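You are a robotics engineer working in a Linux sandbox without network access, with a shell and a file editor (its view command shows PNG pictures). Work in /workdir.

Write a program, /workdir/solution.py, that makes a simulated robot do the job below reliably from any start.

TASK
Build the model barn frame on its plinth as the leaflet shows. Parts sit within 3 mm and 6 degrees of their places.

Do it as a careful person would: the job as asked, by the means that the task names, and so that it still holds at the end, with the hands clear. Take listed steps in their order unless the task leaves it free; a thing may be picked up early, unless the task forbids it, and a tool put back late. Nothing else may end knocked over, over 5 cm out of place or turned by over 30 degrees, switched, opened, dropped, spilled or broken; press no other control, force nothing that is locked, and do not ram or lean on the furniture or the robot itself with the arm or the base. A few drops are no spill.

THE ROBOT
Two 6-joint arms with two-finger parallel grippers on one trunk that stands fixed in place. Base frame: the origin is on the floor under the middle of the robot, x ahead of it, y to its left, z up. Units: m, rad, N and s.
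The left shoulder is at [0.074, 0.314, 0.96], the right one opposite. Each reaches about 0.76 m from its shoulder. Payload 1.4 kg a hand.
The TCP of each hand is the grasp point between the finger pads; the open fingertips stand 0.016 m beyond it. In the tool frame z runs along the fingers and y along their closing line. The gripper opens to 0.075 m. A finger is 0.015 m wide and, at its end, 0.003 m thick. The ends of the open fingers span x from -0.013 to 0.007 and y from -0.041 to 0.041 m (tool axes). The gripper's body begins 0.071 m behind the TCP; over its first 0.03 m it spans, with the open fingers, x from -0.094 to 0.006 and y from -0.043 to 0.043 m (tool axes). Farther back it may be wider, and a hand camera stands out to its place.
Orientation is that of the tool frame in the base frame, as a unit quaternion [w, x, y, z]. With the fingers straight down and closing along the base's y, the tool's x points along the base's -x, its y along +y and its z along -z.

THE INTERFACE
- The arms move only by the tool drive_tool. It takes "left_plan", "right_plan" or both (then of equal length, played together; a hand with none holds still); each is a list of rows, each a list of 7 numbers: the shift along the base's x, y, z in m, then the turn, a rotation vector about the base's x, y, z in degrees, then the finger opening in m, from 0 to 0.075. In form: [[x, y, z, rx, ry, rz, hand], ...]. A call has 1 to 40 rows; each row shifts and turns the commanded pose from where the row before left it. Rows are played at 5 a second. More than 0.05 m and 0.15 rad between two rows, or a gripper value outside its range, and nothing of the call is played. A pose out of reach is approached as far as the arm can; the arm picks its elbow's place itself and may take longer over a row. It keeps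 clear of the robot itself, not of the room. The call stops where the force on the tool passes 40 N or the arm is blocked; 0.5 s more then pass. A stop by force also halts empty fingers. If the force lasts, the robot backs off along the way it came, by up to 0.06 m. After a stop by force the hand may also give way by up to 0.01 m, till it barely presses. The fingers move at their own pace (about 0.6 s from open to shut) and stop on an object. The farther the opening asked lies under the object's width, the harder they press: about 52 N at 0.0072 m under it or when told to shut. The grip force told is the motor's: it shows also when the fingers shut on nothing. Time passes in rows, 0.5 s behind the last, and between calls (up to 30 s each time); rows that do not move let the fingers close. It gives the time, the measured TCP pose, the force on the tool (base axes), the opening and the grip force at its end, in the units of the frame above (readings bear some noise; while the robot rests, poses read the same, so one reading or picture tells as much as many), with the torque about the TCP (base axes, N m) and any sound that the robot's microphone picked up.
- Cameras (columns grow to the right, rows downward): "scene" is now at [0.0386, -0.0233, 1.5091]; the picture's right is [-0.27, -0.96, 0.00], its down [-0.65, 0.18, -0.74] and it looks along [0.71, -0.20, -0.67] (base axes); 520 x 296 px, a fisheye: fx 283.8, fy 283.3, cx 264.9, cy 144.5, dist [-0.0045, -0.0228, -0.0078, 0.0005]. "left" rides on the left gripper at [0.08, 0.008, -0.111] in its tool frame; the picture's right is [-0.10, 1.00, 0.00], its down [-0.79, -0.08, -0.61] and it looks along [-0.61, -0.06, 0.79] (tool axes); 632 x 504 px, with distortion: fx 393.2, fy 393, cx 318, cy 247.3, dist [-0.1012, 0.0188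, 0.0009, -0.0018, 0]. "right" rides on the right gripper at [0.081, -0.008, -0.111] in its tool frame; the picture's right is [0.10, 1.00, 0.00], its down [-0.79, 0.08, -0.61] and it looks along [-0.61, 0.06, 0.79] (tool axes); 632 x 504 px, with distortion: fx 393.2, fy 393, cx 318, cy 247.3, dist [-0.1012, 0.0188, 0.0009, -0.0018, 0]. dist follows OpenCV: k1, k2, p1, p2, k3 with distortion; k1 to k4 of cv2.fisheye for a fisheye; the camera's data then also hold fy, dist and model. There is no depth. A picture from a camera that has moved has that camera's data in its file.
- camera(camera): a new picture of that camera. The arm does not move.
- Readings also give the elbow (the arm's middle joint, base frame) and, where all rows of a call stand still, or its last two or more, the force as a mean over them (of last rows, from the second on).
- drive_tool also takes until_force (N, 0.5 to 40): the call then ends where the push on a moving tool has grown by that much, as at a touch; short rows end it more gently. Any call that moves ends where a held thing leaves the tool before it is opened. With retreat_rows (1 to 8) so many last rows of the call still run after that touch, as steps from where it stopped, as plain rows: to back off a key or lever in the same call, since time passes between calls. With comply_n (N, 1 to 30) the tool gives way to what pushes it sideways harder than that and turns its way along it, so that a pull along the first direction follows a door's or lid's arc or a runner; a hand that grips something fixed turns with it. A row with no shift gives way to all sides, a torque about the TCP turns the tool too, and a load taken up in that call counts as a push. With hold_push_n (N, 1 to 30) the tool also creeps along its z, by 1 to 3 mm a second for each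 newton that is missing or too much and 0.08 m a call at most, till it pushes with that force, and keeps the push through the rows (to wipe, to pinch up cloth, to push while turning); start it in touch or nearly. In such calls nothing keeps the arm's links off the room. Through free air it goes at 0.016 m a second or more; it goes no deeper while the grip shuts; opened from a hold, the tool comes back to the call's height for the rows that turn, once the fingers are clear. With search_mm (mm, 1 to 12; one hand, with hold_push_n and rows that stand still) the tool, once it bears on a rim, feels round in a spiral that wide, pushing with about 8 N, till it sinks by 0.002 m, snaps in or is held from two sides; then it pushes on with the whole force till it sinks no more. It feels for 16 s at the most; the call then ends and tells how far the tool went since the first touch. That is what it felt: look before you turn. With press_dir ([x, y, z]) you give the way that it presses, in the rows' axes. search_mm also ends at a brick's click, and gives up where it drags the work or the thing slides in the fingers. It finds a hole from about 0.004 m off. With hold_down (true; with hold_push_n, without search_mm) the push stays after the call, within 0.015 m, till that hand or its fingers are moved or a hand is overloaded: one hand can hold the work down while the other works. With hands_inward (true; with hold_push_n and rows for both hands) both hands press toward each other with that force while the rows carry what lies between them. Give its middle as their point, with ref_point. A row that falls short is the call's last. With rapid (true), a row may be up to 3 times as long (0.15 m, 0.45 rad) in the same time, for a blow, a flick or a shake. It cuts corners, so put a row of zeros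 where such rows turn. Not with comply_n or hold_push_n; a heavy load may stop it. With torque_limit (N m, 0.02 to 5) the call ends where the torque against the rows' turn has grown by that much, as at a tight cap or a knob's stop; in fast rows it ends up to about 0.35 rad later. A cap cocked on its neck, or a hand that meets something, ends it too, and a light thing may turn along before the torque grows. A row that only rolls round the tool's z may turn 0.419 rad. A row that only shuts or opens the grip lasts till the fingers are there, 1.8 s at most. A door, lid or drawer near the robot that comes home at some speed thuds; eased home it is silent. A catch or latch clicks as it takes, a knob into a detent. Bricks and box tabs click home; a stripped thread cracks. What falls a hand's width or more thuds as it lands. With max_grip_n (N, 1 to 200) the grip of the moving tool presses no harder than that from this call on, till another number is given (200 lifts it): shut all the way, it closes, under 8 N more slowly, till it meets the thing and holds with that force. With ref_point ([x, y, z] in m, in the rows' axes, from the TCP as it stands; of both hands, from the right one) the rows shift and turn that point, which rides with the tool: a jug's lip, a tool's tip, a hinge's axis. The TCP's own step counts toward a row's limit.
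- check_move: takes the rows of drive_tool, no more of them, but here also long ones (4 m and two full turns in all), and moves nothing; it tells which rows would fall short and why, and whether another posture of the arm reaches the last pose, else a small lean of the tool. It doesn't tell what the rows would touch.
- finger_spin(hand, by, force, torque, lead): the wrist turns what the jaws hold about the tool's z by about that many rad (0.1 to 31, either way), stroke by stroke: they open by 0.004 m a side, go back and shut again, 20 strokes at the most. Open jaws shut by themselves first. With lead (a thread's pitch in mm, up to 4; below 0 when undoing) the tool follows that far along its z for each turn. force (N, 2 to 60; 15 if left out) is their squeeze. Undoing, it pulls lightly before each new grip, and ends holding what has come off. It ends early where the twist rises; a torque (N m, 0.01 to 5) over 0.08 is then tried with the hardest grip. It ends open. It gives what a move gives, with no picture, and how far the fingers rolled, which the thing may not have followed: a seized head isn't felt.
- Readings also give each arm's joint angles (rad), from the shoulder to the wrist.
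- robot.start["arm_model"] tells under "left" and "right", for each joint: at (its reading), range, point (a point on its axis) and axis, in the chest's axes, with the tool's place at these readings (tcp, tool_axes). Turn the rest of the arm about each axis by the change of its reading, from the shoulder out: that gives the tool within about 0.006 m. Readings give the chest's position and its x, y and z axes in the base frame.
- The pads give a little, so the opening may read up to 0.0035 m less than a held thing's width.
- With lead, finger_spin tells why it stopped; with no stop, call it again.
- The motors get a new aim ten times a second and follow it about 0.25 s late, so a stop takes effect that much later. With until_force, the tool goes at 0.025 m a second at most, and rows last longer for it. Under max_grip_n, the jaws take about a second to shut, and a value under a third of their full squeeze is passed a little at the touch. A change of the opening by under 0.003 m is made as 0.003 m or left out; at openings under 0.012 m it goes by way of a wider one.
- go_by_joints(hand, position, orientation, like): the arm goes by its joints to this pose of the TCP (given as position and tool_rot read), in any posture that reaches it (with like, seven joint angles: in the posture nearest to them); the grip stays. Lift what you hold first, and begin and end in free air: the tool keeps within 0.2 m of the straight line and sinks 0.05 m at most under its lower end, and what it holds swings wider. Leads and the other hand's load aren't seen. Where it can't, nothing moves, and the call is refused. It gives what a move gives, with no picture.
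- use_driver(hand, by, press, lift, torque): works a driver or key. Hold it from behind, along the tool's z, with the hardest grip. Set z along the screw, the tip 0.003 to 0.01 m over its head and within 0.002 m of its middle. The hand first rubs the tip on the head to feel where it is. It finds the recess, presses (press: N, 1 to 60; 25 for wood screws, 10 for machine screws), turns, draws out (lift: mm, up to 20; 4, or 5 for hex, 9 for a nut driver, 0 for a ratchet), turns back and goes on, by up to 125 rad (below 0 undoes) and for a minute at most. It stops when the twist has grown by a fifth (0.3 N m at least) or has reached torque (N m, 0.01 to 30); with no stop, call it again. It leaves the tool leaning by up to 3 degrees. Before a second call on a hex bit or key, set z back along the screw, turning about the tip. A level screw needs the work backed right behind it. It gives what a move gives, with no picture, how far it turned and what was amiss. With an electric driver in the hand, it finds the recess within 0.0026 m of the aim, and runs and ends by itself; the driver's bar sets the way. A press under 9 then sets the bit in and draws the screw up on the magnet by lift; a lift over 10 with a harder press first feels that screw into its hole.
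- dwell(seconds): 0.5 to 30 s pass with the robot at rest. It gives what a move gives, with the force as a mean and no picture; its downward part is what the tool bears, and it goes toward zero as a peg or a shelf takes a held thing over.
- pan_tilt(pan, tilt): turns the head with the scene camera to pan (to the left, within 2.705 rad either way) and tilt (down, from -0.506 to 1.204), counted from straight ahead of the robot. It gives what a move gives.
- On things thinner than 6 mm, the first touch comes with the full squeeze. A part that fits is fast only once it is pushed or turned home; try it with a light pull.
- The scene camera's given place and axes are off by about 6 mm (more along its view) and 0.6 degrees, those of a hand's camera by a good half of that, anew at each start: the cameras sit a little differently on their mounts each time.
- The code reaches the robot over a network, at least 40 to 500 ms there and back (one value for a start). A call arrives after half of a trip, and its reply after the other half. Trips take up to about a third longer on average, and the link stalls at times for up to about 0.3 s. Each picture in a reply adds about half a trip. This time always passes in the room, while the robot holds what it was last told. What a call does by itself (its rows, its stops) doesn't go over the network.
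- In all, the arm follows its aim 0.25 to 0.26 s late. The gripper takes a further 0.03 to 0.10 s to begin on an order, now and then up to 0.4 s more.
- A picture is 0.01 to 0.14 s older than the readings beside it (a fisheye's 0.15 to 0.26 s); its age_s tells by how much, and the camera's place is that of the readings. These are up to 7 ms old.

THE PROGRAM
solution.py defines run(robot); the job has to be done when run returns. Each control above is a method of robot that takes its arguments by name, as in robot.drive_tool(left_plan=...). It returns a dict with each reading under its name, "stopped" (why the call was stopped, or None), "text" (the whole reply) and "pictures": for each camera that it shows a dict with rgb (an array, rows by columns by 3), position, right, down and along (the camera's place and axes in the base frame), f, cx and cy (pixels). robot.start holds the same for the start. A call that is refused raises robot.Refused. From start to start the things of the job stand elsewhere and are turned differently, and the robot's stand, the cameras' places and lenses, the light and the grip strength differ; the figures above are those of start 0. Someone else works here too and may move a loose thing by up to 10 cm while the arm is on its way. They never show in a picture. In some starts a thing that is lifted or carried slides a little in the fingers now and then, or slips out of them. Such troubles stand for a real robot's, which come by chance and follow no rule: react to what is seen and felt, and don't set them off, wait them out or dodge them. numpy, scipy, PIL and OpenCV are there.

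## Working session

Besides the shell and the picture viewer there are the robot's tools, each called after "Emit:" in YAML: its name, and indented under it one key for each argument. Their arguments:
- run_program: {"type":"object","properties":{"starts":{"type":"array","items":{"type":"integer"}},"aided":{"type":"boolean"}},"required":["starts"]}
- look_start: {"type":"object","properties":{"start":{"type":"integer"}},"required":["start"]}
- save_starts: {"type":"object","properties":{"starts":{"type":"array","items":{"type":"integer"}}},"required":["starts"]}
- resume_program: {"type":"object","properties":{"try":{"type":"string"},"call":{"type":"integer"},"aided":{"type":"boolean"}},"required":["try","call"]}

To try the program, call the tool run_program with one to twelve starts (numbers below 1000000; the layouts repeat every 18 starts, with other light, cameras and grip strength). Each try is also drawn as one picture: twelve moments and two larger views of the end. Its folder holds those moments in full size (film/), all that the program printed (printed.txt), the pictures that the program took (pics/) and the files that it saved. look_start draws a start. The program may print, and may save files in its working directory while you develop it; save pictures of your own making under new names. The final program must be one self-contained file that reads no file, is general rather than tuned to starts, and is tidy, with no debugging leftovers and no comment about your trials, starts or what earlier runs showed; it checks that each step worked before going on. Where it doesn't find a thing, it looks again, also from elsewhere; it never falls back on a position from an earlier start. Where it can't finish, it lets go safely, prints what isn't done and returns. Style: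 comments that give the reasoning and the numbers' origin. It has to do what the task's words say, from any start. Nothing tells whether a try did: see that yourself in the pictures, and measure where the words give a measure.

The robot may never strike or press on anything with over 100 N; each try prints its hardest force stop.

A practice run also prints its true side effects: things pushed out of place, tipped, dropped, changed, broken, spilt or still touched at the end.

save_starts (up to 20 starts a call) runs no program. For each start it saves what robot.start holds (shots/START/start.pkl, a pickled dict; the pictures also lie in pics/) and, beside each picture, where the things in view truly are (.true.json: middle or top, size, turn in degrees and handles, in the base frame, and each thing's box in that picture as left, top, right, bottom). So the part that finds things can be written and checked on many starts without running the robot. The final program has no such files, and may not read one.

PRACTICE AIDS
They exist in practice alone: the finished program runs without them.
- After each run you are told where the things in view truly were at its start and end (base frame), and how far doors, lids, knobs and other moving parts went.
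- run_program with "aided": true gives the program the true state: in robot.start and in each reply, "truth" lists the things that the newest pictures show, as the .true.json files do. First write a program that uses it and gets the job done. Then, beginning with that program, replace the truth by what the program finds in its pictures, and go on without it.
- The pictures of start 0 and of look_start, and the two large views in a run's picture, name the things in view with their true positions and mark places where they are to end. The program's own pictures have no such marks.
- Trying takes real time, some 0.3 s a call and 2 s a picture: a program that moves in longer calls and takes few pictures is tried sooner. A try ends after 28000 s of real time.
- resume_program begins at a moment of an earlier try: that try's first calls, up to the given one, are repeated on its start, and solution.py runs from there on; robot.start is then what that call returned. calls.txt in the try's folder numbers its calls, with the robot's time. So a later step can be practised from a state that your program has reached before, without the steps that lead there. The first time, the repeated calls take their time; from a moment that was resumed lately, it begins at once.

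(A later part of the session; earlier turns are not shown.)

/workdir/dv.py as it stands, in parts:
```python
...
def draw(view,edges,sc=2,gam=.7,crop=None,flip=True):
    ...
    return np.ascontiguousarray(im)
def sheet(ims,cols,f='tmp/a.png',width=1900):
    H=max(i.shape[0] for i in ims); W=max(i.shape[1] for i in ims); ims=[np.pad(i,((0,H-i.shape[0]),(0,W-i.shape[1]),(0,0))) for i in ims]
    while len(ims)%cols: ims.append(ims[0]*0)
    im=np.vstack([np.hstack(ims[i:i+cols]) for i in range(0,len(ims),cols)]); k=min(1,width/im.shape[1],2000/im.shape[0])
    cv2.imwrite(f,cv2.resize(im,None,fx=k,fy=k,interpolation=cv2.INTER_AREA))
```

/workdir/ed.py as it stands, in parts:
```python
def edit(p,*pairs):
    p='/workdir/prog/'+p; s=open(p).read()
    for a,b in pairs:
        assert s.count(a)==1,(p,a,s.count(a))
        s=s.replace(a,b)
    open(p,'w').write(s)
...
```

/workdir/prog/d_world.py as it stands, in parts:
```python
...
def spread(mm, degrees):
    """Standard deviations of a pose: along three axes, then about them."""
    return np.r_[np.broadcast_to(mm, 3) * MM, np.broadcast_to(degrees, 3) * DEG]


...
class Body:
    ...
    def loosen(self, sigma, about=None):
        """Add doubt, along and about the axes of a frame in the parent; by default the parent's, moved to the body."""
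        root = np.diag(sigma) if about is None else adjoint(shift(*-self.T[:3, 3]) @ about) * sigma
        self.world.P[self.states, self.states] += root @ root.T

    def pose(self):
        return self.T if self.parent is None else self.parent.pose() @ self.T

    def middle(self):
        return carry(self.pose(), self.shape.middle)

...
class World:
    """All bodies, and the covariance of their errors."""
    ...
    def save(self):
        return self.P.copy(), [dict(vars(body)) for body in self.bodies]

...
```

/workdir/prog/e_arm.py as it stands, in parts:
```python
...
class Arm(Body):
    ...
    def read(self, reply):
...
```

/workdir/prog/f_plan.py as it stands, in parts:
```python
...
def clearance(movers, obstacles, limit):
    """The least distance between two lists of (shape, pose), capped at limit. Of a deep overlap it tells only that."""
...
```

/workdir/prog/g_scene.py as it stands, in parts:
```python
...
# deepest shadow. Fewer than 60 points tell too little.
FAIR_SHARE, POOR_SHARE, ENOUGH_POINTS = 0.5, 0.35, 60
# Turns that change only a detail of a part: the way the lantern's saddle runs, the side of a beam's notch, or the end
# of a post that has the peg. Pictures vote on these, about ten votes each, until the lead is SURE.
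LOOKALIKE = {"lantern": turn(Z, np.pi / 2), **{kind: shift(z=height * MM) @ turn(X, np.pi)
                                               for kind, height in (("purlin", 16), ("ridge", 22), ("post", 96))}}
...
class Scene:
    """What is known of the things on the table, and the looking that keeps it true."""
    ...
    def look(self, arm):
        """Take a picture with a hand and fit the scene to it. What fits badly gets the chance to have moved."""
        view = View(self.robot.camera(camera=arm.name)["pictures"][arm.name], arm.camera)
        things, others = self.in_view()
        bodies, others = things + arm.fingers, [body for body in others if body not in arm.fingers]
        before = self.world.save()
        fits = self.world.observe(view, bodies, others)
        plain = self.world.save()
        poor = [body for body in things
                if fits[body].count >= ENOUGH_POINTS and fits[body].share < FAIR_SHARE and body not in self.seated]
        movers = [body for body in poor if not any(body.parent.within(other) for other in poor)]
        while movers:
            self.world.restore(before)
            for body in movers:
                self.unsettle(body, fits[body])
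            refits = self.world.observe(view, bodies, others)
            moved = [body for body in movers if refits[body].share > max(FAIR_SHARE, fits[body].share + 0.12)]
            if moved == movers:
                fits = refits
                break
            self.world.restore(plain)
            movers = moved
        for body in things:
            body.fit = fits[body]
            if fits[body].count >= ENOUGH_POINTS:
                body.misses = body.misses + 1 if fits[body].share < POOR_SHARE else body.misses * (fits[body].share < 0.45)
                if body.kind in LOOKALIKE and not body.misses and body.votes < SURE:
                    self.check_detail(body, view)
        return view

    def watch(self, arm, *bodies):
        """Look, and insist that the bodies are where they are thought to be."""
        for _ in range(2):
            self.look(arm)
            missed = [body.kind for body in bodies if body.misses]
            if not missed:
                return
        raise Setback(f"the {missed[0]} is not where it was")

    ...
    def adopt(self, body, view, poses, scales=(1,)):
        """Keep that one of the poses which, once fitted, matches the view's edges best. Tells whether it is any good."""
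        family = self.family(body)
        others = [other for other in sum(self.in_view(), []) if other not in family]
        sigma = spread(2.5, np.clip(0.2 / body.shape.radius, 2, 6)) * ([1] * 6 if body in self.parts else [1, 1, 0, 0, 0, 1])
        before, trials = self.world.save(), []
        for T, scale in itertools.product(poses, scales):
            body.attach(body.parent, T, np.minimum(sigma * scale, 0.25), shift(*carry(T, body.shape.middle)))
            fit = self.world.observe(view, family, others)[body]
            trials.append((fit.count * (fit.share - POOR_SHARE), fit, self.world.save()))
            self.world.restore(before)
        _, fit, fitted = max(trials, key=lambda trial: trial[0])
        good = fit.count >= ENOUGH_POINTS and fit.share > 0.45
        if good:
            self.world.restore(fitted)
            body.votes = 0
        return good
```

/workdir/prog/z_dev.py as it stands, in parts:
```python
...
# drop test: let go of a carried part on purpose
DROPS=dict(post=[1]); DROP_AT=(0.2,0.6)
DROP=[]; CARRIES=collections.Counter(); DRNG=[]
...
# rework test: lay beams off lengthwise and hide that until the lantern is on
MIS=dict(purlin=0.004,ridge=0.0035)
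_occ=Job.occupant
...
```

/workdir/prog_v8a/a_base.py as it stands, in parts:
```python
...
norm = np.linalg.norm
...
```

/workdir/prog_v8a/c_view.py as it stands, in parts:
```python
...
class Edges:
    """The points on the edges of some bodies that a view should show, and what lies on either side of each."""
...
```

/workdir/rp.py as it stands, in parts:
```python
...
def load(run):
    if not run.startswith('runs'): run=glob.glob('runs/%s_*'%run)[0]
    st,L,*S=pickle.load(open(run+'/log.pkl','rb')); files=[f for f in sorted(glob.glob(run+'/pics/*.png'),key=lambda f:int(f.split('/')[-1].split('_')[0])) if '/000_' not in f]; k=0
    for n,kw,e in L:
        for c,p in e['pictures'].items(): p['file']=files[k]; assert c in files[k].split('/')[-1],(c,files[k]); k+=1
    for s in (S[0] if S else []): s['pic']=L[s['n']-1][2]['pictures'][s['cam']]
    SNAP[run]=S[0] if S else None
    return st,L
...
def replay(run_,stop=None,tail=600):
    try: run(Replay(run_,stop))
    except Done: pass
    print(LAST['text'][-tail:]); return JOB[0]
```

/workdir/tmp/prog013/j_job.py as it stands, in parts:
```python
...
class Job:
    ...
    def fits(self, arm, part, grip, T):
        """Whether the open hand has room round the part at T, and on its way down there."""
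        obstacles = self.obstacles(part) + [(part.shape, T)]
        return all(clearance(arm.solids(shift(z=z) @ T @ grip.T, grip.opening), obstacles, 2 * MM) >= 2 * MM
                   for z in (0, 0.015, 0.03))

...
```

```bash
cd /workdir; cat z16.py z17.py rp.py w1.py; cat prog/d_world.py
```

```text
exec(open('rp.py').read())
_o=World.observe
def o(self,view,bodies,scenery):
    r=_o(self,view,bodies,scenery)
    if not view.fisheye: print('   obs',[(b.kind,np.round(b.pose()[:3,3]*1e3).tolist(),r[b].count,round(float(r[b].share),2)) for b in bodies if b.kind in sys.argv[3].split(',') and r[b].count])
    return r
World.observe=o
job=replay(sys.argv[1],int(sys.argv[2]),5000)
exec(open('rp.py').read())
tab=table_shape([(x, y) for x in (100, 2000) for y in (-800, 800)])
for r in sorted(glob.glob(sys.argv[1])):
    st,L,S=pickle.load(open(r+'/log.pkl','rb')); out=[]; D=[]
    for s in S:
        sup=[(SHAPES.get(k,tab),T) for k,T,p,f in s['things'] if k in('tray','rack','plinth','table')]
        for k,T,p,f in s['things']:
            if k in RESTS and p!='hand' and f[0]>=60:
                c=clearance([(SHAPES[k],T)],sup,0)*1e3; D.append(c)
                if c<-2.5: out.append('%d%s%.1f/%.2f'%(s['n'],k[:2],c,f[1]))
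    print(r[5:],np.percentile(D,[1,10]),len(out),*out[:14])
# replay: exec(open('rp.py').read()); job=replay('runs/011_start1',stop=N)
import os,io,contextlib
os.environ['REPLAY']='1'
exec(open('dv.py').read())
exec(open('prog/z_dev.py').read())
class Done(BaseException): pass
SNAP={}
def load(run):
    if not run.startswith('runs'): run=glob.glob('runs/%s_*'%run)[0]
    st,L,*S=pickle.load(open(run+'/log.pkl','rb')); files=[f for f in sorted(glob.glob(run+'/pics/*.png'),key=lambda f:int(f.split('/')[-1].split('_')[0])) if '/000_' not in f]; k=0
    for n,kw,e in L:
        for c,p in e['pictures'].items(): p['file']=files[k]; assert c in files[k].split('/')[-1],(c,files[k]); k+=1
    for s in (S[0] if S else []): s['pic']=L[s['n']-1][2]['pictures'][s['cam']]
    SNAP[run]=S[0] if S else None
    return st,L
def pic(e):
    return {c:dict(p,rgb=cv2.imread(p['file'])[...,::-1].copy()) for c,p in e['pictures'].items()}
class Replay:
    class Refused(Exception): pass
    def __init__(s,run,stop): s.start,s.L=load(run); s.i=0; s.stop=stop or len(s.L)
    def __getattr__(s,name):
        def call(**kw):
            if s.i>=s.stop: raise Done()
            n,k,e=s.L[s.i]
            if n!=name or set(k)!=set(kw): print('DIVERGED at',s.i+1,n,name); raise Done()
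            s.i+=1; return dict(e,pictures=pic(e))
        return call
def replay(run_,stop=None,tail=600):
    try: run(Replay(run_,stop))
    except Done: pass
    print(LAST['text'][-tail:]); return JOB[0]
exec(open('rp.py').read())
NM={'barn plinth':'plinth','wall plate':'plate','roof purlin':'purlin','ridge beam':'ridge','roof lantern':'lantern','roof truss':'truss','barn post':'post'}
ims=[]
for r in sorted(glob.glob(sys.argv[2]))[int(sys.argv[1])::2]:
    st,L=load(r); e=[e for n,_,e in L if n=='camera' and 'scene' in e['pictures']][0]; t0=time.time()
    rob=types.SimpleNamespace(start=st,pan_tilt=lambda **k:0,camera=lambda **k:dict(pictures=pic(e)))
    job=Job(rob); k=[i for i,l in enumerate(L) if l[0]=='pan_tilt'][0]
    for a in job.arms: a.read(L[k][2]); a.parked=True
    job.inspect=lambda *a:0
    with contextlib.redirect_stdout(io.StringIO()): job.survey(1.05)
    lf=job.scenery[1]; v=View(pic(e)['scene'],job.head); print(pose_text(lf.T),Edges(v,[lf]).measure(.8)[1].mean().round(2),job.tray.T[0,3].round(2),end=' ')
    out=''
    for b in job.things:
        d=[norm(b.middle()-t['centre'])*1e3 for t in e['truth'] if NM.get(t['name'])==b.kind]
        if d and b.kind not in('post','truss'): out+=' %s %d'%(b.kind[:4],min(d))
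    print(r[5:],out,'up %.1f'%job.things[-1].T[2,2],'%.0fs'%(time.time()-t0),flush=True)
    v=View(pic(e)['scene'],job.head); ims.append(draw(v,Edges(v,job.things+job.scenery[1:],[job.table]),2,crop=(90,0,440,230)))
sheet(ims,3,'tmp/a%s.png'%sys.argv[1])
# ------------------------------------------------------------------------------------------------- estimation

def spread(mm, degrees):
    """Standard deviations of a pose: along three axes, then about them."""
    return np.r_[np.broadcast_to(mm, 3) * MM, np.broadcast_to(degrees, 3) * DEG]


# How a body fits a picture: its edge points and the share of them found, the same for a beam's ends alone, and the
# verdict from both.
Fit = collections.namedtuple("Fit", "count sides ends share")


class Body:
    """A thing whose pose is kept relative to its parent, so that it follows when the parent is found elsewhere."""

    def __init__(self, world, kind, parent, T, sigma, shape=None):
        self.world, self.kind, self.shape = world, kind, shape or SHAPES.get(kind)
        self.states = world.add(self, len(sigma))
        # A camera's colour cast; the pictures in a row that missed a thing; whether it has to be searched for; and
        # the evidence that it is not turned into a pose that only looks alike.
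        self.cast, self.misses, self.lost, self.votes, self.fit = np.zeros(3), 0, False, 0, Fit(0, 0, 0, 0)
        self.attach(parent, T, sigma)

    def attach(self, parent, T, sigma, about=None):
        """Forget the pose and start afresh."""
        self.parent, self.T, P = parent, T, self.world.P
        P[self.states], P[:, self.states] = 0, 0
        self.loosen(sigma, about)

    def loosen(self, sigma, about=None):
        """Add doubt, along and about the axes of a frame in the parent; by default the parent's, moved to the body."""
        root = np.diag(sigma) if about is None else adjoint(shift(*-self.T[:3, 3]) @ about) * sigma
        self.world.P[self.states, self.states] += root @ root.T

    def pose(self):
        return self.T if self.parent is None else self.parent.pose() @ self.T

    def middle(self):
        return carry(self.pose(), self.shape.middle)

    def within(self, other):
        return self is other or (self.parent is not None and self.parent.within(other))

    def lever(self):
        """The body's small motion about the base frame's origin, per state of the filter."""
        if self.parent is None:
            S, above = np.zeros((6, len(self.world.P))), np.eye(4)
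        else:
            S, above = self.parent.lever(), self.parent.pose()
        S[:, self.states] = adjoint(above @ shift(*self.T[:3, 3]))
        return S

    def correct(self, step):
        self.T = nudged(self.T, step)


class World:
    """All bodies, and the covariance of their errors."""

    def __init__(self):
        self.bodies, self.P = [], np.zeros((0, 0))

    def add(self, body, count):
        self.bodies.append(body)
        self.P = np.pad(self.P, (0, count))
        return slice(len(self.P) - count, len(self.P))

    def correct(self, step):
        for body in self.bodies:
            if step[body.states].any():
                body.correct(step[body.states])

    def save(self):
        return self.P.copy(), [dict(vars(body)) for body in self.bodies]

    def restore(self, saved):
        self.P = saved[0].copy()
        for body, state in zip(self.bodies, saved[1]):
            vars(body).update(state)

    def observe(self, view, bodies, scenery):
        """Fit the bodies to a picture. Returns a Fit for each."""
        moved, edges = np.zeros(len(self.P)), Edges(view, bodies, scenery)

        def move_to(step):
            self.correct(step - moved)
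            moved[:] = step

        def narrowed(P, information):
            P = np.linalg.solve(np.eye(len(P)) + P @ information, P)
            return (P + P.T) / 2

        # First a wide search for each family of bodies that may lie more than a pixel off, the largest first:
        # what it tells about the camera narrows the search for the next.
        rough = self.P
        families = [(body, np.array([b.within(body) for b in bodies])) for body in self.bodies if body.kind != "table"]
        for body, members in sorted(families, key=lambda family: -family[1][edges.owner].sum()):
            chosen = RNG.permutation(np.repeat(np.arange(len(edges.owner)), members[edges.owner] * (1 + 6 * edges.ends)))[:300]
            if len(chosen) < 25:
                continue
            S, flow = body.lever() - view.camera.lever(), view.flow(edges.points()[chosen])
            rows = np.einsum("ni,nij->nj", edges.normal[chosen], flow)
            H = rows.T @ rows / len(rows)
            if np.trace(H @ S @ rough @ S.T) > 1.2 ** 2:
                motion, score = edges.search(chosen, flow, S @ rough @ S.T)
                if score > 0.3:
                    rough = narrowed(rough, 8 * S.T @ H @ S)
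                    move_to(moved + rough @ (8 * S.T @ H @ motion))
                    if motion @ H @ motion > 3 ** 2:
                        edges = Edges(view, bodies, scenery)

        # Then an iterated Kalman update on all edge points, each good to about a pixel, with outliers damped.
        for width in (2, 1.4, 1, 0.8):
            if width == 1.4:
                edges = Edges(view, bodies, scenery)
            found, weight = edges.measure(width)
            rows = np.einsum("ni,nij->nj", edges.normal, view.flow(edges.points()))
            J, eye = np.zeros((len(rows), len(moved))), view.camera.lever()
            for k in np.unique(edges.owner):
                J[edges.owner == k] = rows[edges.owner == k] @ (bodies[k].lever() - eye)
            found, step = found + J @ moved, moved
            for _ in range(3):
                trust = weight / (1 + (1.5 * (found - J @ step) / width) ** 2)
                information = J.T @ (J * trust[:, None])
                step = narrowed(self.P, information) @ (J.T @ (trust * found))
            move_to(step)
        self.P = narrowed(self.P, information)
        weight, fits = edges.measure(0.8)[1], {}
        for k, body in enumerate(bodies):
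            own, ends = weight[edges.owner == k], weight[(edges.owner == k) & edges.ends]
            # Ends that are where they should be score 0.5 or more, others under 0.2. A held beam shows only one.
            sides, telling = own.sum() / max(len(own), 1), len(ends) >= (3 if body.parent.kind == "hand" else 6)
            fits[body] = Fit(len(own), sides, len(ends), min(sides, ends.mean() + 0.15) if telling else sides)
        return fits
```

```bash
cd /workdir; cat ed.py; cat > /tmp/e.py <<'EOF'
exec(open('ed.py').read())
edit('g_scene.py',
('''        poor = [body for body in things
                if fits[body].count >= ENOUGH_POINTS and fits[body].share < FAIR_SHARE and body not in self.seated]
''','''        poor = [body for body in things if fits[body].count >= ENOUGH_POINTS and fits[body].share < FAIR_SHARE
                and body not in self.seated and norm(body.middle() - arm.camera.pose()[:3, 3]) < CLOSE_UP]
'''),
('''            moved = [body for body in movers if refits[body].share > max(FAIR_SHARE, fits[body].share + 0.12)]
''','''            moved = [body for body in movers
                     if refits[body].share > max(FAIR_SHARE, fits[body].share + 0.12) and not self.sunk(body)]
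'''),
('''                body.misses = body.misses + 1 if fits[body].share < POOR_SHARE else body.misses * (fits[body].share < 0.45)
''','''                share = 0 if self.sunk(body) else fits[body].share
                body.misses = body.misses + 1 if share < POOR_SHARE else body.misses * (share < 0.45)
'''),
('''    def watch(self, arm, *bodies):''','''    def sunk(self, body):
        """Whether a part seems to lie deep in the table or a board, as it does once it is fitted to its own shadow."""
        if body not in self.parts or body.parent in self.arms:
            return False
        ground = [other for other in self.things + [self.table] if other not in self.parts and not other.lost]
        return clearance([(body.shape, body.pose())], [(other.shape, other.pose()) for other in ground], 0) < -DEEP

    def watch(self, arm, *bodies):'''),
('''FAIR_SHARE, POOR_SHARE, ENOUGH_POINTS = 0.5, 0.35, 60
''','''FAIR_SHARE, POOR_SHARE, ENOUGH_POINTS = 0.5, 0.35, 60
# From farther than this a pixel is over a millimetre, and a beam cannot be told from its neighbour or its shadow.
CLOSE_UP = 0.42
'''),
('''            trials.append((fit.count * (fit.share - POOR_SHARE), fit, self.world.save()))
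''','''            fit = fit._replace(share=0) if self.sunk(body) else fit
            trials.append((fit.count * (fit.share - POOR_SHARE), fit, self.world.save()))
'''))
edit('z_dev.py',("DROPS=dict(post=[1]); DROP_AT=(0.2,0.6)","DROPS={}; DROP_AT=(0.2,0.6)"),("MIS=dict(purlin=0.004,ridge=0.0035)","MIS={}"))
EOF
python /tmp/e.py; ./mk.sh; python z16.py runs/027_start408 16 purlin,tray,ridge 2>&1 | cut -c1-260 | head -70
```

```text
def edit(p,*pairs):
    p='/workdir/prog/'+p; s=open(p).read()
    for a,b in pairs:
        assert s.count(a)==1,(p,a,s.count(a))
        s=s.replace(a,b)
    open(p,'w').write(s)
def between(p,a,b,new):
    p='/workdir/prog/'+p; s=open(p).read(); i=s.index(a); j=s.index(b,i) if b else len(s)
    open(p,'w').write(s[:i]+new+s[j:])
FAIL KeyError('right') [('run', 106), ('run', 1976), ('build', 1942), ('orient', 1936), ('confirm', 1861), ('g', 56), ('verify', 1426), ('inspect', 1340), ('look', 32), ('look', 1255)]

calls 13 pics 5 legs 0 cpu 8
adopt leaflet True [708.6 -41.5 740. ] yaw 9 up [-0. -0.  1.] (0.7s)
adopt leaflet True [708.6 -41.5 740. ] yaw 9 up [-0. -0.  1.] (0.0s)
guess tray [ 481.1 -273.5  740. ] yaw -5 up [ 0. -0.  1.] (0.5s)
guess plinth [524.9  16.7 740. ] yaw 85 up [-0. -0.  1.] (0.5s)
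guess rack [508.2 276.3 740. ] yaw 2 up [-0. -0.  1.] (0.5s)
guess purlin [ 482.8 -253.2  757. ] yaw -3 up [ 0. -0.  1.] (0.5s)
guess purlin [ 481.3 -292.1  757. ] yaw 177 up [-0.  0.  1.] (0.5s)
guess ridge [ 476.  -333.5  757. ] yaw -4 up [ 0. -0.  1.] (0.5s)
guess plate [ 490.  -211.6  757. ] yaw -3 up [ 0. -0.  1.] (0.5s)
guess plate [ 486.4 -166.4  757. ] yaw 177 up [-0.  0.  1.] (0.5s)
   obs []
  6 l  inspe d[-4.9 -9.8 -3.1] low 
   obs [('tray', [479.0, -281.0, 739.0], 479, 0.69), ('purlin', [479.0, -257.0, 756.0], 190, 0.4), ('purlin', [478.0, -296.0, 757.0], 185, 0.85), ('ridge', [475.0, -337.0, 756.0], 197, 0.72)]
   obs [('tray', [479.0, -281.0, 739.0], 493, 0.64), ('purlin', [474.0, -268.0, 744.0], 183, 0.68), ('purlin', [477.0, -296.0, 757.0], 185, 0.85), ('ridge', [475.0, -337.0, 757.0], 197, 0.72)]
  9 r  inspe d[ 0.2 -4.   2.2] vpu5 vpu8 vri21 low purl:190/0.40
   obs [('tray', [476.0, -281.0, 739.0], 21, 0.92)]
 11 r  inspe d[-3.4 -3.  -3.7] low 
```

```bash
cd /workdir; cat ov.py; cat > z18.py <<'EOF'
exec(open('rp.py').read())
_o=World.observe; K=[]
def o(self,view,bodies,scenery):
    r=_o(self,view,bodies,scenery)
    if not view.fisheye and len(REC[0].log)==int(sys.argv[2]) and not K:
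        K.append(1); sheet([draw(view,Edges(view,bodies,scenery),3,crop=tuple(map(int,sys.argv[3].split(','))))],1,'tmp/a.png')
    return r
World.observe=o
job=replay(sys.argv[1],int(sys.argv[2]),50)
EOF
python z18.py runs/027_start408 9 100,150,550,480; grep -n "def draw" -A16 dv.py
```

```text
# ov.py run [-c cols] [-z x0,y0,x1,y1] [-r] n1 n2 ... : overlays of snapshots
exec(open('rp.py').read())
TABLE=Shape([(box((200,780),(-600,700),(-20,0)),MAT)],.02)
FING={(s,c):finger_shape(s,c) for s in (1,-1) for c in (True,False)}
def snap_bodies(s):
    w=World(); cam=Body(w,'camera',None,s['eye'],spread(0,0)); v=View(dict(s['pic'],rgb=cv2.imread(s['pic']['file'])[...,::-1].copy()),cam)
    B=[]; O=[]; k=0; side=1 if s['cam']=='left' else -1
    for kind,T,par,_ in s['things']:
        sh=TABLE if kind=='table' else SHAPES.get(kind)
        if kind=='finger':
            sg=(1,-1)[k%2]; sd=side if k<2 else -side; k+=1; sh=FING[sg,sg==sd]
        (O if kind in('table','hand','leaflet') or k>2 else B).append(Body(w,kind,None,T,spread(0,0),sh))
    return w,v,B,O
if __name__=='__main__' and len(sys.argv)>2:
    a=sys.argv[1:]; run_=a.pop(0); st,L=load(run_); S={s['n']:s for s in list(SNAP.values())[0]}; cols=3; crop=None; raw=False; ims=[]
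    while a:
        x=a.pop(0)
        if x=='-c': cols=int(a.pop(0))
        elif x=='-z': crop=list(map(int,a.pop(0).split(',')))
        elif x=='-r': raw=not raw
        else:
            w,v,B,O=snap_bodies(S[int(x)]); im=draw(v,None if raw else Edges(v,B,O),3 if crop else 2,crop=crop); cv2.putText(im,x,(5,30),0,1,(255,0,255),2); ims.append(im)
    sheet(ims,cols,width=1600)

calls 9 pics 3 legs 0 cpu 8
 0.2 -4.   2.2] vpu5 vpu8 vri21 low purl:190/0.40

6:def draw(view,edges,sc=2,gam=.7,crop=None,flip=True):
7-    im=cv2.resize(((view.rgb[...,::-1]/255.)**gam*255).astype(np.uint8),None,fx=sc,fy=sc,interpolation=cv2.INTER_CUBIC)
8-    if edges is not None and len(edges.owner):
9-        w=edges.measure(.8)[1]
10-        for p,k in zip(view.pixels(edges.points()),w):
11-            x,y=np.round((p+.5)*sc-.5).astype(int); im[max(y-1,0):y+1,max(x-1,0):x+1]=(255,80,0) if k>.3 else (0,0,255)
12-    if not view.fisheye and flip: im=im[::-1,::-1]
13-    if crop is not None: im=im[int(crop[1]*sc):int(crop[3]*sc),int(crop[0]*sc):int(crop[2]*sc)]
14-    return np.ascontiguousarray(im)
15-def sheet(ims,cols,f='tmp/a.png',width=1900):
16-    H=max(i.shape[0] for i in ims); W=max(i.shape[1] for i in ims); ims=[np.pad(i,((0,H-i.shape[0]),(0,W-i.shape[1]),(0,0))) for i in ims]
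17-    while len(ims)%cols: ims.append(ims[0]*0)
18-    im=np.vstack([np.hstack(ims[i:i+cols]) for i in range(0,len(ims),cols)]); k=min(1,width/im.shape[1],2000/im.shape[0])
19-    cv2.imwrite(f,cv2.resize(im,None,fx=k,fy=k,interpolation=cv2.INTER_AREA))
```

View /workdir/tmp/a.png

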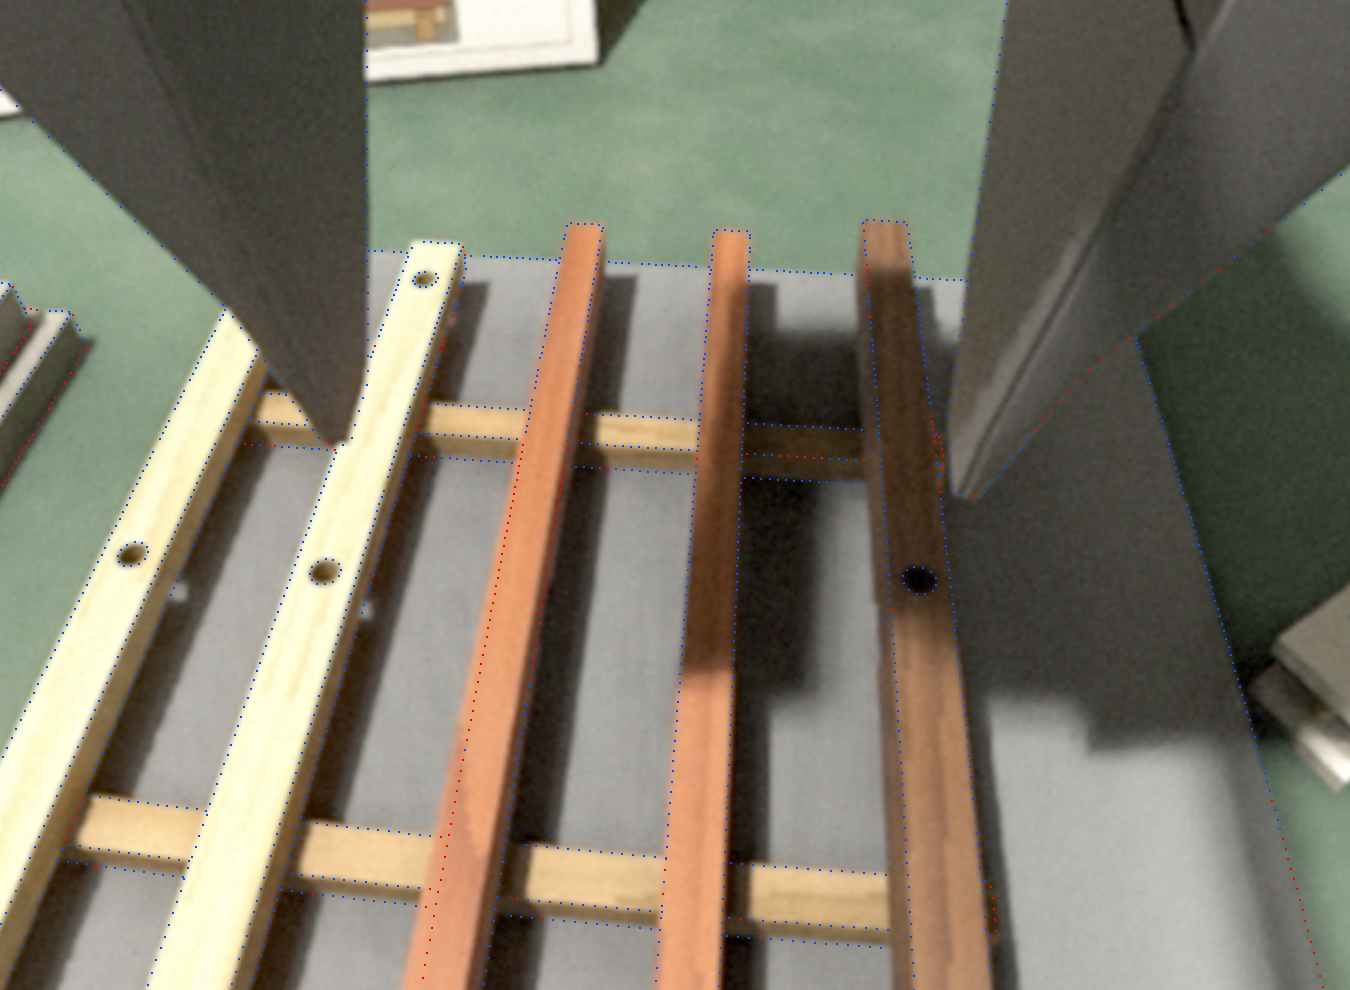

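```bash
cd /workdir; cat > z19.py <<'EOF'
exec(open('rp.py').read())
NM={'wall plate':'plate','roof purlin':'purlin','ridge beam':'ridge'}
VAR=eval(sys.argv[3])
def unsettle(self,body,fit,_u=Scene.unsettle):
    if body in self.parts and fit.sides<FAIR_SHARE: body.loosen(spread(*VAR))
    else: _u(self,body,fit)
Scene.unsettle=unsettle
for r in sorted(glob.glob(sys.argv[2]))[int(sys.argv[1])::2]:
    st,L=load(r); ks=[i for i,l in enumerate(L) if l[0]=='camera' and 'right' in l[2]['pictures']]
    with contextlib.redirect_stdout(io.StringIO()):
        try: job=replay(r,ks[0]+1,1)
        except Exception as e: print(r,e); continue
    out=''
    if len(REC[0].log)!=ks[0]+1: print(r[5:],'diverged'); continue
    tr=L[ks[0]][2]['truth']; D=[]
    for b in job.parts:
        if b.kind in NM.values() and b.fit.count>60:
            c=[b.middle()-t['centre'] for t in tr if NM.get(t['name'])==b.kind]
            if c: D.append((b,min(c,key=norm)*1e3))
    m=np.median([d for b,d in D],0)
    print(r[5:],*['%s %.1f/%.2f'%(b.kind[:2],norm(d-m),b.fit.share) for b,d in D if norm(d-m)>2 or b.fit.share<.55],flush=True)
EOF
(python z19.py 0 'runs/02[3-7]_*' '((5,5,3),(3,3,4))' > tmp/o0 &  python z19.py 1 'runs/02[3-7]_*' '((5,5,3),(3,3,4))' > tmp/o1; wait); cat tmp/o0 tmp/o1 | sort > tmp/oa
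(python z19.py 0 'runs/02[3-7]_*' '((5,5,1),(3,1,4))' > tmp/o0 &  python z19.py 1 'runs/02[3-7]_*' '((5,5,1),(3,1,4))' > tmp/o1; wait); cat tmp/o0 tmp/o1 | sort > tmp/ob; paste tmp/oa tmp/ob | column -t -s$'\t'
```

```text
bash: column: command not found
```

```bash
cd /workdir; paste -d'|' tmp/oa tmp/ob
```

```text
023_start104|023_start104
023_start200 pu 5.9/0.59|023_start200
023_start202|023_start202
023_start208|023_start208 pu 5.0/0.45 pu 5.7/0.85
023_start212|023_start212
023_start215 pu 2.1/0.87 ri 11.3/0.63|023_start215 ri 9.0/0.66
023_start216 diverged|023_start216 diverged
023_start218 diverged|023_start218 diverged
024_start208|024_start208
024_start218|024_start218 pu 10.3/0.68
024_start301 pu 14.7/0.67|024_start301 pu 1.9/0.47
024_start302 pu 1.6/0.52|024_start302 pu 1.9/0.52 ri 2.0/0.73
025_start303 ri 0.8/0.54|025_start303 ri 0.4/0.54
025_start304|025_start304
025_start305 pu 5.1/0.31|025_start305 pu 2.2/0.31 ri 2.8/0.69
025_start306|025_start306
025_start307 ri 2.4/0.80|025_start307 ri 2.1/0.80
026_start401|026_start401
026_start402 diverged|026_start402 diverged
026_start403 pu 2.4/0.86|026_start403 ri 3.6/0.67 pl 4.0/0.96
026_start404 pu 3.0/0.69|026_start404 pu 3.4/0.69
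026_start405|026_start405
026_start406 pu 3.7/0.81|026_start406 ri 3.2/0.51
027_start407 pu 1.6/0.40|027_start407 pu 1.9/0.41
027_start408 pu 14.8/0.50 ri 2.4/0.72|027_start408 pu 1.5/0.40
027_start409 pu 4.9/0.72 ri 3.7/0.64|027_start409 ri 3.3/0.64
027_start410 pu 2.1/0.83|027_start410 pu 3.2/0.82
```

```bash
cd /workdir; cat prog/d_xfind.py; sed -n 1,200p prog/c_view.py
```

```text
# ---------------------------------------------------------------------------------------------------- finding

class Clues:
    """How much better each material would explain the pixels of a view than the known scene does. All is kept in the
    table's frame, which stays valid when the table is later found a little elsewhere."""

    def __init__(self, view, table, scene):
        self.view, self.step = view, 1 if view.fisheye else 2
        size, eye = view.size // self.step, view.camera.pose()
        rays = view.rays((np.dstack(np.indices(size[::-1])[::-1]) + 0.5) * self.step - 0.5)
        depth, _, material, _ = cast([(body.shape, body.pose()) for body in scene], eye[:3, 3], rays)
        image = cv2.resize(view.image, size, interpolation=cv2.INTER_AREA)
        likeness = view.likeness(image).reshape(PAPER + 1, -1)
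        # The table's rim, the leaflet's drawings, the hands and overexposed pine would only mislead.
        bleached = (material == PINE) & (image[..., 1].ravel() > 235)
        known = np.uint8(np.isin(material, list(COLOURS)) & ~bleached).reshape(size[::-1])
        known = cv2.erode(known, np.ones((7, 7))).ravel()
        # A material has to beat the expected one, and must not fall far behind the likeliest.
        rival = np.maximum(likeness[material, np.arange(len(rays))], likeness.max(0) - 3)
        self.gain = np.clip((likeness - rival) / 3, -1, 1) * known
        self.eye, self.rays, self.depth = inv(table.pose()) @ eye, rays @ table.pose()[:3, :3], depth

    def worth(self, skin, poses):
        """The picture's area that confirms the skin at each of the poses, less the area that refutes it."""
        points = np.einsum("pij,nj->pni", poses[:, :3, :3], skin[:, :3], optimize=True) + poses[:, None, :3, 3]
        uv, toward = self.view.pixels(points, self.eye), self.eye[:3, 3] - points
        index = np.int32((uv.clip(0, self.view.size - 2) + 0.5) // self.step) @ [1, self.view.size[0] // self.step]
        reach = norm(toward, axis=2)
        facing = np.maximum(((toward @ poses[:, :3, :3]) * skin[:, 3:6]).sum(2), 0) / reach
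        area = facing * (self.eye[2, 3] / reach) ** 2 * self.view.holds(uv, 0) * (reach < self.depth[index] + 2 * MM)
        # On average a quarter of a body's skin faces the eye, so a perfect match is worth about 1.
        return 4 * (area * self.gain[skin[:, 6].astype(int), index]).mean(1)


class Relief:
    """The heights of the known things over the table, in cells of 3 mm."""

    def __init__(self, table, things):
        self.heights = np.zeros((400, 700), np.float32)
        for body in things:
            T = inv(table.pose()) @ body.pose()
            for corners in body.shape.corners:
                corners, cover = carry(T, corners), np.zeros_like(self.heights)
                cv2.fillConvexPoly(cover, cv2.convexHull(self.cells(corners)[:, ::-1].copy()), corners[:, 2].max())
                self.heights = np.maximum(self.heights, cover)
        # Shrunk by a cell, so that a part that only touches a neighbour does not seem to lie on it.
        self.heights = cv2.erode(self.heights, np.ones((3, 3)))

    def cells(self, points):
        return np.int32(np.clip(points[..., :2] / (3 * MM) + [0, 350], 0, [399, 699]))

    def gaps(self, points, poses):
        """How far the points could sink together from each of the poses."""
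        points = np.einsum("pij,nj->pni", poses[:, :3, :3], points, optimize=True) + poses[:, None, :3, 3]
        return (points[..., 2] - self.heights[tuple(np.moveaxis(self.cells(points), -1, 0))]).min(1)


# The ways in which a thing comes to rest on something flat, twins aside. The lantern lies on its eaves and a leg.
RESTS = {"post": [(X, 0), (X, 90)], "truss": [(X, 0), (X, 90)], "plate": [(X, 0), (X, 0), (X, 90)],
         "purlin": [(X, 0), (X, 0), (X, 90), (X, 180)], "ridge": [(X, 0), (X, 0), (X, 90), (X, 180)],
         "lantern": [(X, 0), (X, 86.5), (Y, 86.5)]}


def find(family, clues, relief, near, radius, upright=False, tilting=False):
    """Where a body, with what stands on it, explains the clues best: a few poses on the table, the best first.
    Poses are drawn so that they cover a telling pixel, and the better ones are improved by ever smaller changes."""
    body = family[0]
    skin = np.vstack([np.c_[carry(T, b.shape.skin[:, :3]), b.shape.skin[:, 3:6] @ T[:3, :3].T, b.shape.skin[:, 6:]]
                      for b in family for T in [inv(body.pose()) @ b.pose()]])
    skin = skin[RNG.choice(len(skin), 600, p=skin[:, 7] / skin[:, 7].sum())]
    rests = np.array([turn(axis, angle * DEG) for axis, angle in ([(X, 0)] if upright else RESTS[body.kind])])
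    feet = body.shape.outline[RNG.permutation(len(body.shape.outline))[:120]]

    def score(poses, rest, points):
        poses[:, Z, 3] = np.maximum(poses[:, Z, 3], -(poses[:, Z, :3] @ feet.T).min(1))
        gaps = relief.gaps(feet, poses)
        if not tilting:
            poses[:, Z, 3] -= gaps
        # Floating, sinking and leaning count against a pose, but clear pictures can outweigh that.
        lean = norm(poses[:, 2, :3] - rest[:, 2, :3], axis=1)
        odd = np.minimum(np.abs(gaps) / 0.008, 1) + np.minimum(lean / 0.2, 1)
        far = (norm(poses[:, :2, 3] - near[:2], axis=1) / radius) ** 2
        return np.mean([clue.worth(skin[:points], poses) for clue in clues], 0) - 0.04 * (tilting * odd + far)

    poses, rest = [], rests[RNG.integers(len(rests), size=6000)]
    for clue, own in zip(clues, np.array_split(rest, len(clues))):
        far = norm((clue.eye[:3, 3] + clue.depth[:, None] * clue.rays - near)[:, :2], axis=1) / radius
        odds = (np.maximum(clue.gain[skin[:40, 6].astype(int)], 0).mean(0) ** 2 + 1e-6) / (1 + far ** 4)
        pixel = RNG.choice(len(odds), len(own), p=odds / odds.sum())
        T = np.tile(np.eye(4), (len(own), 1, 1))
        T[:, :3, :3] = Rotation.from_euler("z", RNG.uniform(0, 2 * np.pi, len(own))).as_matrix() @ own[:, :3, :3]
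        spot = np.einsum("pij,pj->pi", T[:, :3, :3], skin[RNG.integers(len(skin), size=len(own)), :3])
        rise = spot[:, 2] - (T[:, 2, :3] @ feet.T).min(1)
        reach = clue.depth[pixel] + rise / np.minimum(clue.rays[pixel, 2], -0.2)
        T[:, :3, 3] = clue.eye[:3, 3] + reach[:, None] * clue.rays[pixel] - spot
        poses.append(T)
    poses = np.vstack(poses)
    scores = score(poses, rest, 80)
    size = body.shape.high - body.shape.low
    for keep, scale, points in ((200, 1, 80), (120, 0.7, 120), (80, 0.5, 160), (50, 0.3, 250), (30, 0.2, 400),
                                (24, 0.12, 600), (16, 0.08, 600), (12, 0.05, 600), (12, 0.03, 600)):
        best = np.argsort(-scores)[:keep]
        poses, rest = np.repeat(poses[best], 16, 0), rest[best]
        steps = RNG.normal(size=(len(poses), 6)) * (RNG.random((len(poses), 6)) < 0.6) * scale
        steps[::16] = 0
        middle = poses[:, :3, :3] @ body.shape.middle + poses[:, :3, 3]
        middle += np.einsum("pij,pj->pi", poses[:, :3, :3], steps[:, :3] * (0.01 + 0.2 * size))
        poses[:, :3, :3] = Rotation.from_rotvec(steps[:, 3:] * [tilting, tilting, 1] * 0.35).as_matrix() @ poses[:, :3, :3]
        poses[:, :3, 3] = middle - poses[:, :3, :3] @ body.shape.middle
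        scores = score(poses, np.repeat(rest, 16, 0), points).reshape(-1, 16)
        poses, scores = poses[scores.argmax(1) + 16 * np.arange(len(rest))], scores.max(1)
    return poses[np.argsort(-scores)[:6]]


def mat_corners(view, height):
    """The corners of the green mat that covers the table, in mm."""
    likeness = view.likeness(view.image)
    mat = cv2.morphologyEx(np.uint8((likeness.argmax(0) == MAT) & (likeness[MAT] > 2)), cv2.MORPH_OPEN, np.ones((5, 5)))
    _, labels, stats, _ = cv2.connectedComponentsWithStats(mat)
    pixels = np.argwhere((mat > 0) & (stats[labels, cv2.CC_STAT_AREA] > 2000))
    if len(pixels) < 10000:
        raise Setback("the table is not in sight")
    rays, eye = view.rays(pixels[:, ::-1]), view.camera.pose()[:3, 3]
    return cv2.boxPoints(cv2.minAreaRect(np.float32((eye + rays * (height - eye[2]) / rays[:, 2:])[:, :2] / MM)))


def walls_shape(corners):
    """A wall and a cabinet stand at the table's ends. They are put 15 mm nearer for the error in the corners, but not
    nearer than the 490 mm that the parked arms prove to be free."""
    ends = np.split(corners[np.argsort(corners[:, Y])], 2)
    return Shape([([(x, side * (max(side * y - 15, 490) + out), z) for out in (0, 100) for z in (0, 700)
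                    for x, y in end + [[-400], [400]] * unit(end[1] - end[0])], CASING)
                  for side, end in zip((-1, 1), ends)], spacing=0.1)


def table_shape(corners):
    return Shape([([(x, y, z) for x, y in corners for z in (-20, 0)], MAT)], spacing=0.02)
# -------------------------------------------------------------------------------------------------- pictures

def camera_pose(picture):
    axes = np.c_[picture["right"], picture["down"], picture["along"]]
    return frame(Rotation.from_matrix(axes).as_matrix(), picture["position"])


# Each material's log(red / green), log(blue / green) and log(brightness), as measured in full light with the
# camera's cast taken off.
COLOURS = {MAT: (-0.23, -0.13, 4.7), STONE: (0.04, -0.05, 5.15), BOARD: (-0.02, 0.05, 4.95), OAK: (0.27, -0.50, 4.95),
           PINE: (0.15, -0.33, 5.45), RED: (0.53, -0.38, 4.75), BROWN: (0.35, -0.29, 4.45), WHITE: (0.02, -0.04, 5.5),
           SLATE: (-0.05, 0.08, 4.65)}


def colours(image):
    """The pixels in the terms of COLOURS. The cameras flatten highlights, which the cubic term undoes."""
    log = np.log(image + 3 + 60 * (np.maximum(image - 200, 0) / 55) ** 3)
    return np.concatenate([log[..., ::2] - log[..., 1:2], log.mean(-1, keepdims=True)], -1)


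def colour_cast(image, last):
    """The mat is the least red of all surfaces, so its colour tells the camera's cast. A cast trades red for blue
    by up to 0.2, whereas a grey taken for the mat would add 0.35 to their sum: then the last cast is kept."""
    pixels = colours(image[::3, ::3]).reshape(-1, 3)
    lit = pixels[pixels[:, 2] >= min(4, np.median(pixels[:, 2]))]
    mat = lit[lit[:, 0] <= np.percentile(lit[:, 0], 6)]
    for _ in range(4):
        middle = mat[norm(mat[:, :2] - np.median(mat[:, :2], 0), axis=1).argmin()]
        mat = lit[norm(lit[:, :2] - middle[:2], axis=1) < 0.08]
    found = np.median(mat, 0) - COLOURS[MAT]
    return found if len(mat) > 0.03 * len(pixels) and found[0] < 0.3 and found[:2].sum() < 0.15 else last


class View:
    """One picture, with its lens and the body that stands for its camera."""

    def __init__(self, picture, camera):
        self.camera, self.rgb, self.told_pose = camera, picture["rgb"], camera_pose(picture)
        self.size = np.array(self.rgb.shape[1::-1])
        self.focal, self.centre = np.array([picture["f"], picture["fy"]]), np.array([picture["cx"], picture["cy"]])
        self.dist, self.fisheye = np.array(picture["dist"], float), picture["model"] == "fisheye"
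        self.image = cv2.GaussianBlur(self.rgb.astype(np.float32), (0, 0), 0.7)
        self.edge_maps = {}
        self.cast = camera.cast = colour_cast(self.image, camera.cast)
        # A shadow across a purlin must not pass for its end. By this measure purlins are 0.3 red or more, oak is 0.
        redness = np.log(self.image + 3) @ [1, -1.5, 0.5] - self.cast @ [1, 0.5, 0]
        self.inside_red = cv2.erode(np.float32(redness > 0.2), np.ones((5, 5)))

    def pixels(self, points, pose=None):
        """Where points of the base frame appear."""
        pose = self.camera.pose() if pose is None else pose
        local = (points - pose[:3, 3]) @ pose[:3, :3]
        x, k = local[..., :2] / np.maximum(local[..., 2:], 1e-3), self.dist
        r2 = (x * x).sum(-1, keepdims=True)
        if self.fisheye:
            r = np.sqrt(r2) + 1e-9
            t = np.arctan(r)
            x = x / r * t * np.polyval([k[3], k[2], k[1], k[0], 1], t * t)
        else:
            a, b, r2 = x[..., :1], x[..., 1:], np.minimum(r2, 2.5)
            x = x * np.polyval([k[4], k[1], k[0], 1], r2) + np.concatenate(
                [2 * k[2] * a * b + k[3] * (r2 + 2 * a * a), k[2] * (r2 + 2 * b * b) + 2 * k[3] * a * b], -1)
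        return x * self.focal + self.centre

    def rays(self, uv):
        """The unit rays through pixels, in the base frame."""
        lens = np.array([[self.focal[0], 0, self.centre[0]], [0, self.focal[1], self.centre[1]], [0, 0, 1]])
        flat = (cv2.fisheye if self.fisheye else cv2).undistortPoints(np.float64(uv).reshape(-1, 1, 2), lens, self.dist)
        return unit(np.c_[flat[:, 0], np.ones(len(flat))]) @ self.camera.pose()[:3, :3].T

    def holds(self, uv, border=4):
        return ((uv > border) & (uv < self.size - 1 - border)).all(-1)

    def flow(self, points):
        """Pixels per small motion of the points about the base frame's origin: shape (points, 2, 6)."""
        pose = self.camera.pose()
        uv = self.pixels(points, pose)
        g = np.stack([(self.pixels(points + 1e-5 * axis, pose) - uv) / 1e-5 for axis in np.eye(3)], -1)
        return np.concatenate([g, np.cross(points[:, None], g)], -1)

    def sample(self, image, uv):
        if not uv.size:
            return np.zeros(uv.shape[:-1] + image.shape[2:])
        uv = uv.astype(np.float32)
        return cv2.remap(image, uv[..., 0], uv[..., 1], cv2.INTER_LINEAR, borderMode=cv2.BORDER_REPLICATE)

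    def likeness(self, image):
        """For each material, the log-likelihood of the image's colours."""
        colour = colours(image)
        # Dark and clipped pixels are less sure, shadows are yellower, and gloss and grain vary the saturation by 15 %.
        noise = 0.03 ** 2 + np.exp(-2 * colour[..., 2]) + 0.08 ** 2 * (image.max(2) > 250)
        fading = np.where(image[..., 1] > 235, 0.5, 0.25 if self.fisheye else 0.15)
        chroma, light = np.split(colour - self.cast, [2], 2)
        chroma, light = chroma - np.clip((4.2 - light) / 0.8, 0, 1.5) * [0.05, -0.11], light[..., 0]
        likeness = np.zeros((PAPER + 1, *light.shape), np.float32)
        for material, (red, blue, lit) in COLOURS.items():
            along, across = ((chroma - (red, blue)) @ unit(np.array(axis)) for axis in ((red, blue), (blue, -red)))
            wide = noise + fading ** 2 * (red ** 2 + blue ** 2)
            lit_or_shaded = np.exp(-0.5 * ((light - lit) / 0.17) ** 2) + 0.2 * (light < lit)
            likeness[material] = np.log1p(lit_or_shaded * np.exp(-0.5 * (along ** 2 / wide + across ** 2 / noise))
                                          / np.sqrt(wide * noise))
        return likeness

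    def edge_map(self, reach):
        """For each of 8 directions, how near an edge of that direction is, fading out over about reach pixels."""
        if not self.edge_maps:
            # Gradients of the logarithm are the same in the arms' shadows as in full light.
            gx, gy = (cv2.Sobel(np.log(self.image + 12), cv2.CV_32F, *order) / 4 for order in ((1, 0), (0, 1)))
            xx, yy, xy = (cv2.GaussianBlur(v.mean(2), (0, 0), 0.8) for v in (gx * gx, gy * gy, gx * gy))
            angle, power = 0.5 * np.arctan2(2 * xy, xx - yy), np.hypot(xx - yy, 2 * xy)
            grid, step = np.dstack(np.indices(power.shape)[::-1]), np.dstack([np.cos(angle), np.sin(angle)])
            crest = (power >= self.sample(power, grid + step)) & (power >= self.sample(power, grid - step))
            self.edge_maps[0] = [np.float32(crest * (1 - self.inside_red) * power / (power + 0.01)
                                            * np.clip(2 * np.cos(2 * angle - k * np.pi / 4) - 1, 0, 1)) for k in range(8)]
        if reach not in self.edge_maps:
            discs = [cv2.getStructuringElement(cv2.MORPH_ELLIPSE, (2 * round(r * reach) + 1,) * 2) for r in (0.5, 1, 1.5)]
            self.edge_maps[reach] = np.array([cv2.GaussianBlur(sum(cv2.dilate(m, d) for d in discs) / 3, (0, 0), reach / 3)
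                                              for m in self.edge_maps[0]])
        return self.edge_maps[reach]


def cast(scene, origin, rays):
    """Depth, index in the scene, material and normal of what unit rays hit. The scene lists (shape, pose)."""
    depth, owner = np.full(len(rays), 9.0), np.full(len(rays), -1)
    material, normal = np.full(len(rays), ANY), np.zeros((len(rays), 3))

    def toward(ball, directions):
        """The rays that pass through a ball, given relative to the eye."""
        clear = ball[:3] @ ball[:3] - ball[3] ** 2
        return np.nonzero(directions @ ball[:3] > (np.sqrt(clear) if clear > 0 else -9))[0]

    for index, (shape, T) in enumerate(scene):
        near = toward(np.r_[carry(T, shape.middle) - origin, shape.radius + 2 * MM], rays)
        local, eye = rays[near] @ T[:3, :3], (origin - T[:3, 3]) @ T[:3, :3]
        for planes, ball, stuff in zip(shape.planes, shape.balls, shape.materials) if len(near) else ():
            k = toward(ball - np.r_[eye, 0], local)
            if len(k):
                slope = planes[:, :3] @ local[k].T + 1e-12
                t = -(planes[:, :3] @ eye + planes[:, 3])[:, None] / slope
                entries = np.where(slope < 0, t, -9)
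                enter, k = entries.max(0), near[k]
                hit = (enter < np.where(slope < 0, 9, t).min(0)) & (enter > 0) & (enter < depth[k])
                k = k[hit]
                depth[k], owner[k], material[k] = enter[hit], index, stuff
                normal[k] = planes[entries[:, hit].argmax(0), :3] @ T[:3, :3].T
    return depth, owner, material, normal


class Edges:
    """The points on the edges of some bodies that a view should show, and what lies on either side of each."""

    def __init__(self, view, bodies, scenery=()):
        self.view, self.bodies = view, bodies
        scene = [(body.shape, body.pose()) for body in [*bodies, *scenery]]
        eye, own = view.camera.pose(), scene[:len(bodies)]
        owner = np.concatenate([np.full(len(shape.points), k) for k, (shape, _) in enumerate(own)])
        local, ends = np.vstack([shape.points for shape, _ in own]), np.concatenate([shape.ends for shape, _ in own])
        points = np.vstack([carry(T, shape.points) for shape, T in own])
        tangents = np.vstack([shape.tangents @ T[:3, :3].T for shape, T in own])
        uv, rays = view.pixels(points, eye), unit(points - eye[:3, 3])
        keep = view.holds(uv) & (rays @ eye[:3, 2] > 0.5) & (np.abs((rays * tangents).sum(1)) < 0.99)
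        owner, local, ends, points, tangents, uv, rays = (a[keep] for a in (owner, local, ends, points, tangents, uv, rays))

        # Two rays, half a pixel to either side, tell whether the edge is in sight and whether it makes a contrast.
        across, half, reach = unit(np.cross(rays, tangents)), 0.5 / view.focal[0], norm(points - eye[:3, 3], axis=1)
        hits = cast(scene, eye[:3, 3], np.vstack([rays + half * across, rays - half * across]))
        depth, seen, material, normal = (a.reshape(2, len(rays), *a.shape[1:]) for a in hits)
        slack = 0.4 * MM + 4 * half * reach
        in_sight = (depth.min(0) > reach - slack) & ((np.abs(depth - reach) < slack) & (seen == owner)).any(0)
        crease = (normal[0] * normal[1]).sum(1) < 0.82
        step = np.abs(depth[0] - depth[1]) > 3 * MM + 2 * slack
        contrast = (material[0] != material[1]) | ((crease | step) & (material[0] != FINGER))
        along = unit(view.pixels(points + 1e-4 * tangents, eye) - uv)
        n = np.c_[along[:, 1], -along[:, 0]]
        n *= np.sign(((view.pixels(points + 1e-4 * across, eye) - uv) * n).sum(1))[:, None]

        # Points closer than 2.5 pixels would only repeat one another.
        keep = np.nonzero(in_sight & contrast & (material != CASING).all(0))[0]
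        bearing = np.round(np.arctan2(n[keep, 1], n[keep, 0]) * 8 / np.pi).astype(int) % 8
        first = np.unique(np.floor(uv[keep] / 2.5) @ [4, 4000] + bearing // 2, return_index=True)[1]
        keep, self.bearing = keep[first], bearing[first]
        self.owner, self.local, self.normal, self.ends = owner[keep], local[keep], n[keep], ends[keep]
        self.red_ends = self.ends & ((material[:, keep] == RED).sum(0) == 1)

    def points(self):
        poses = np.array([body.pose() for body in self.bodies])[self.owner]
        return np.einsum("nij,nj->ni", poses[:, :3, :3], self.local) + poses[:, :3, 3]

    def measure(self, spread):
        """How far along its normal each point's edge lies in the picture, and how credible that edge is."""
        uv, n = self.view.pixels(self.points()), self.normal
        steps = np.arange(-5, 5.01, 0.5)
        line = uv[:, None] + steps[:, None] * n[:, None]
        profile = sum(self.view.sample(self.view.image, line + side * n[:, None, ::-1] * [1, -1])
                      for side in (-1.2, 0, 1.2)) / 3
        ahead, behind = profile[:, 4:], profile[:, :-4]
        slope = norm(ahead - behind, axis=2)
        before, at, after = slope[:, :-2], slope[:, 1:-1], slope[:, 2:]
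        peak = (at > before) & (at >= after)
        t = steps[3:-3] + peak * 0.25 * (before - after) / np.minimum(before - 2 * at + after, -1e-6)
```

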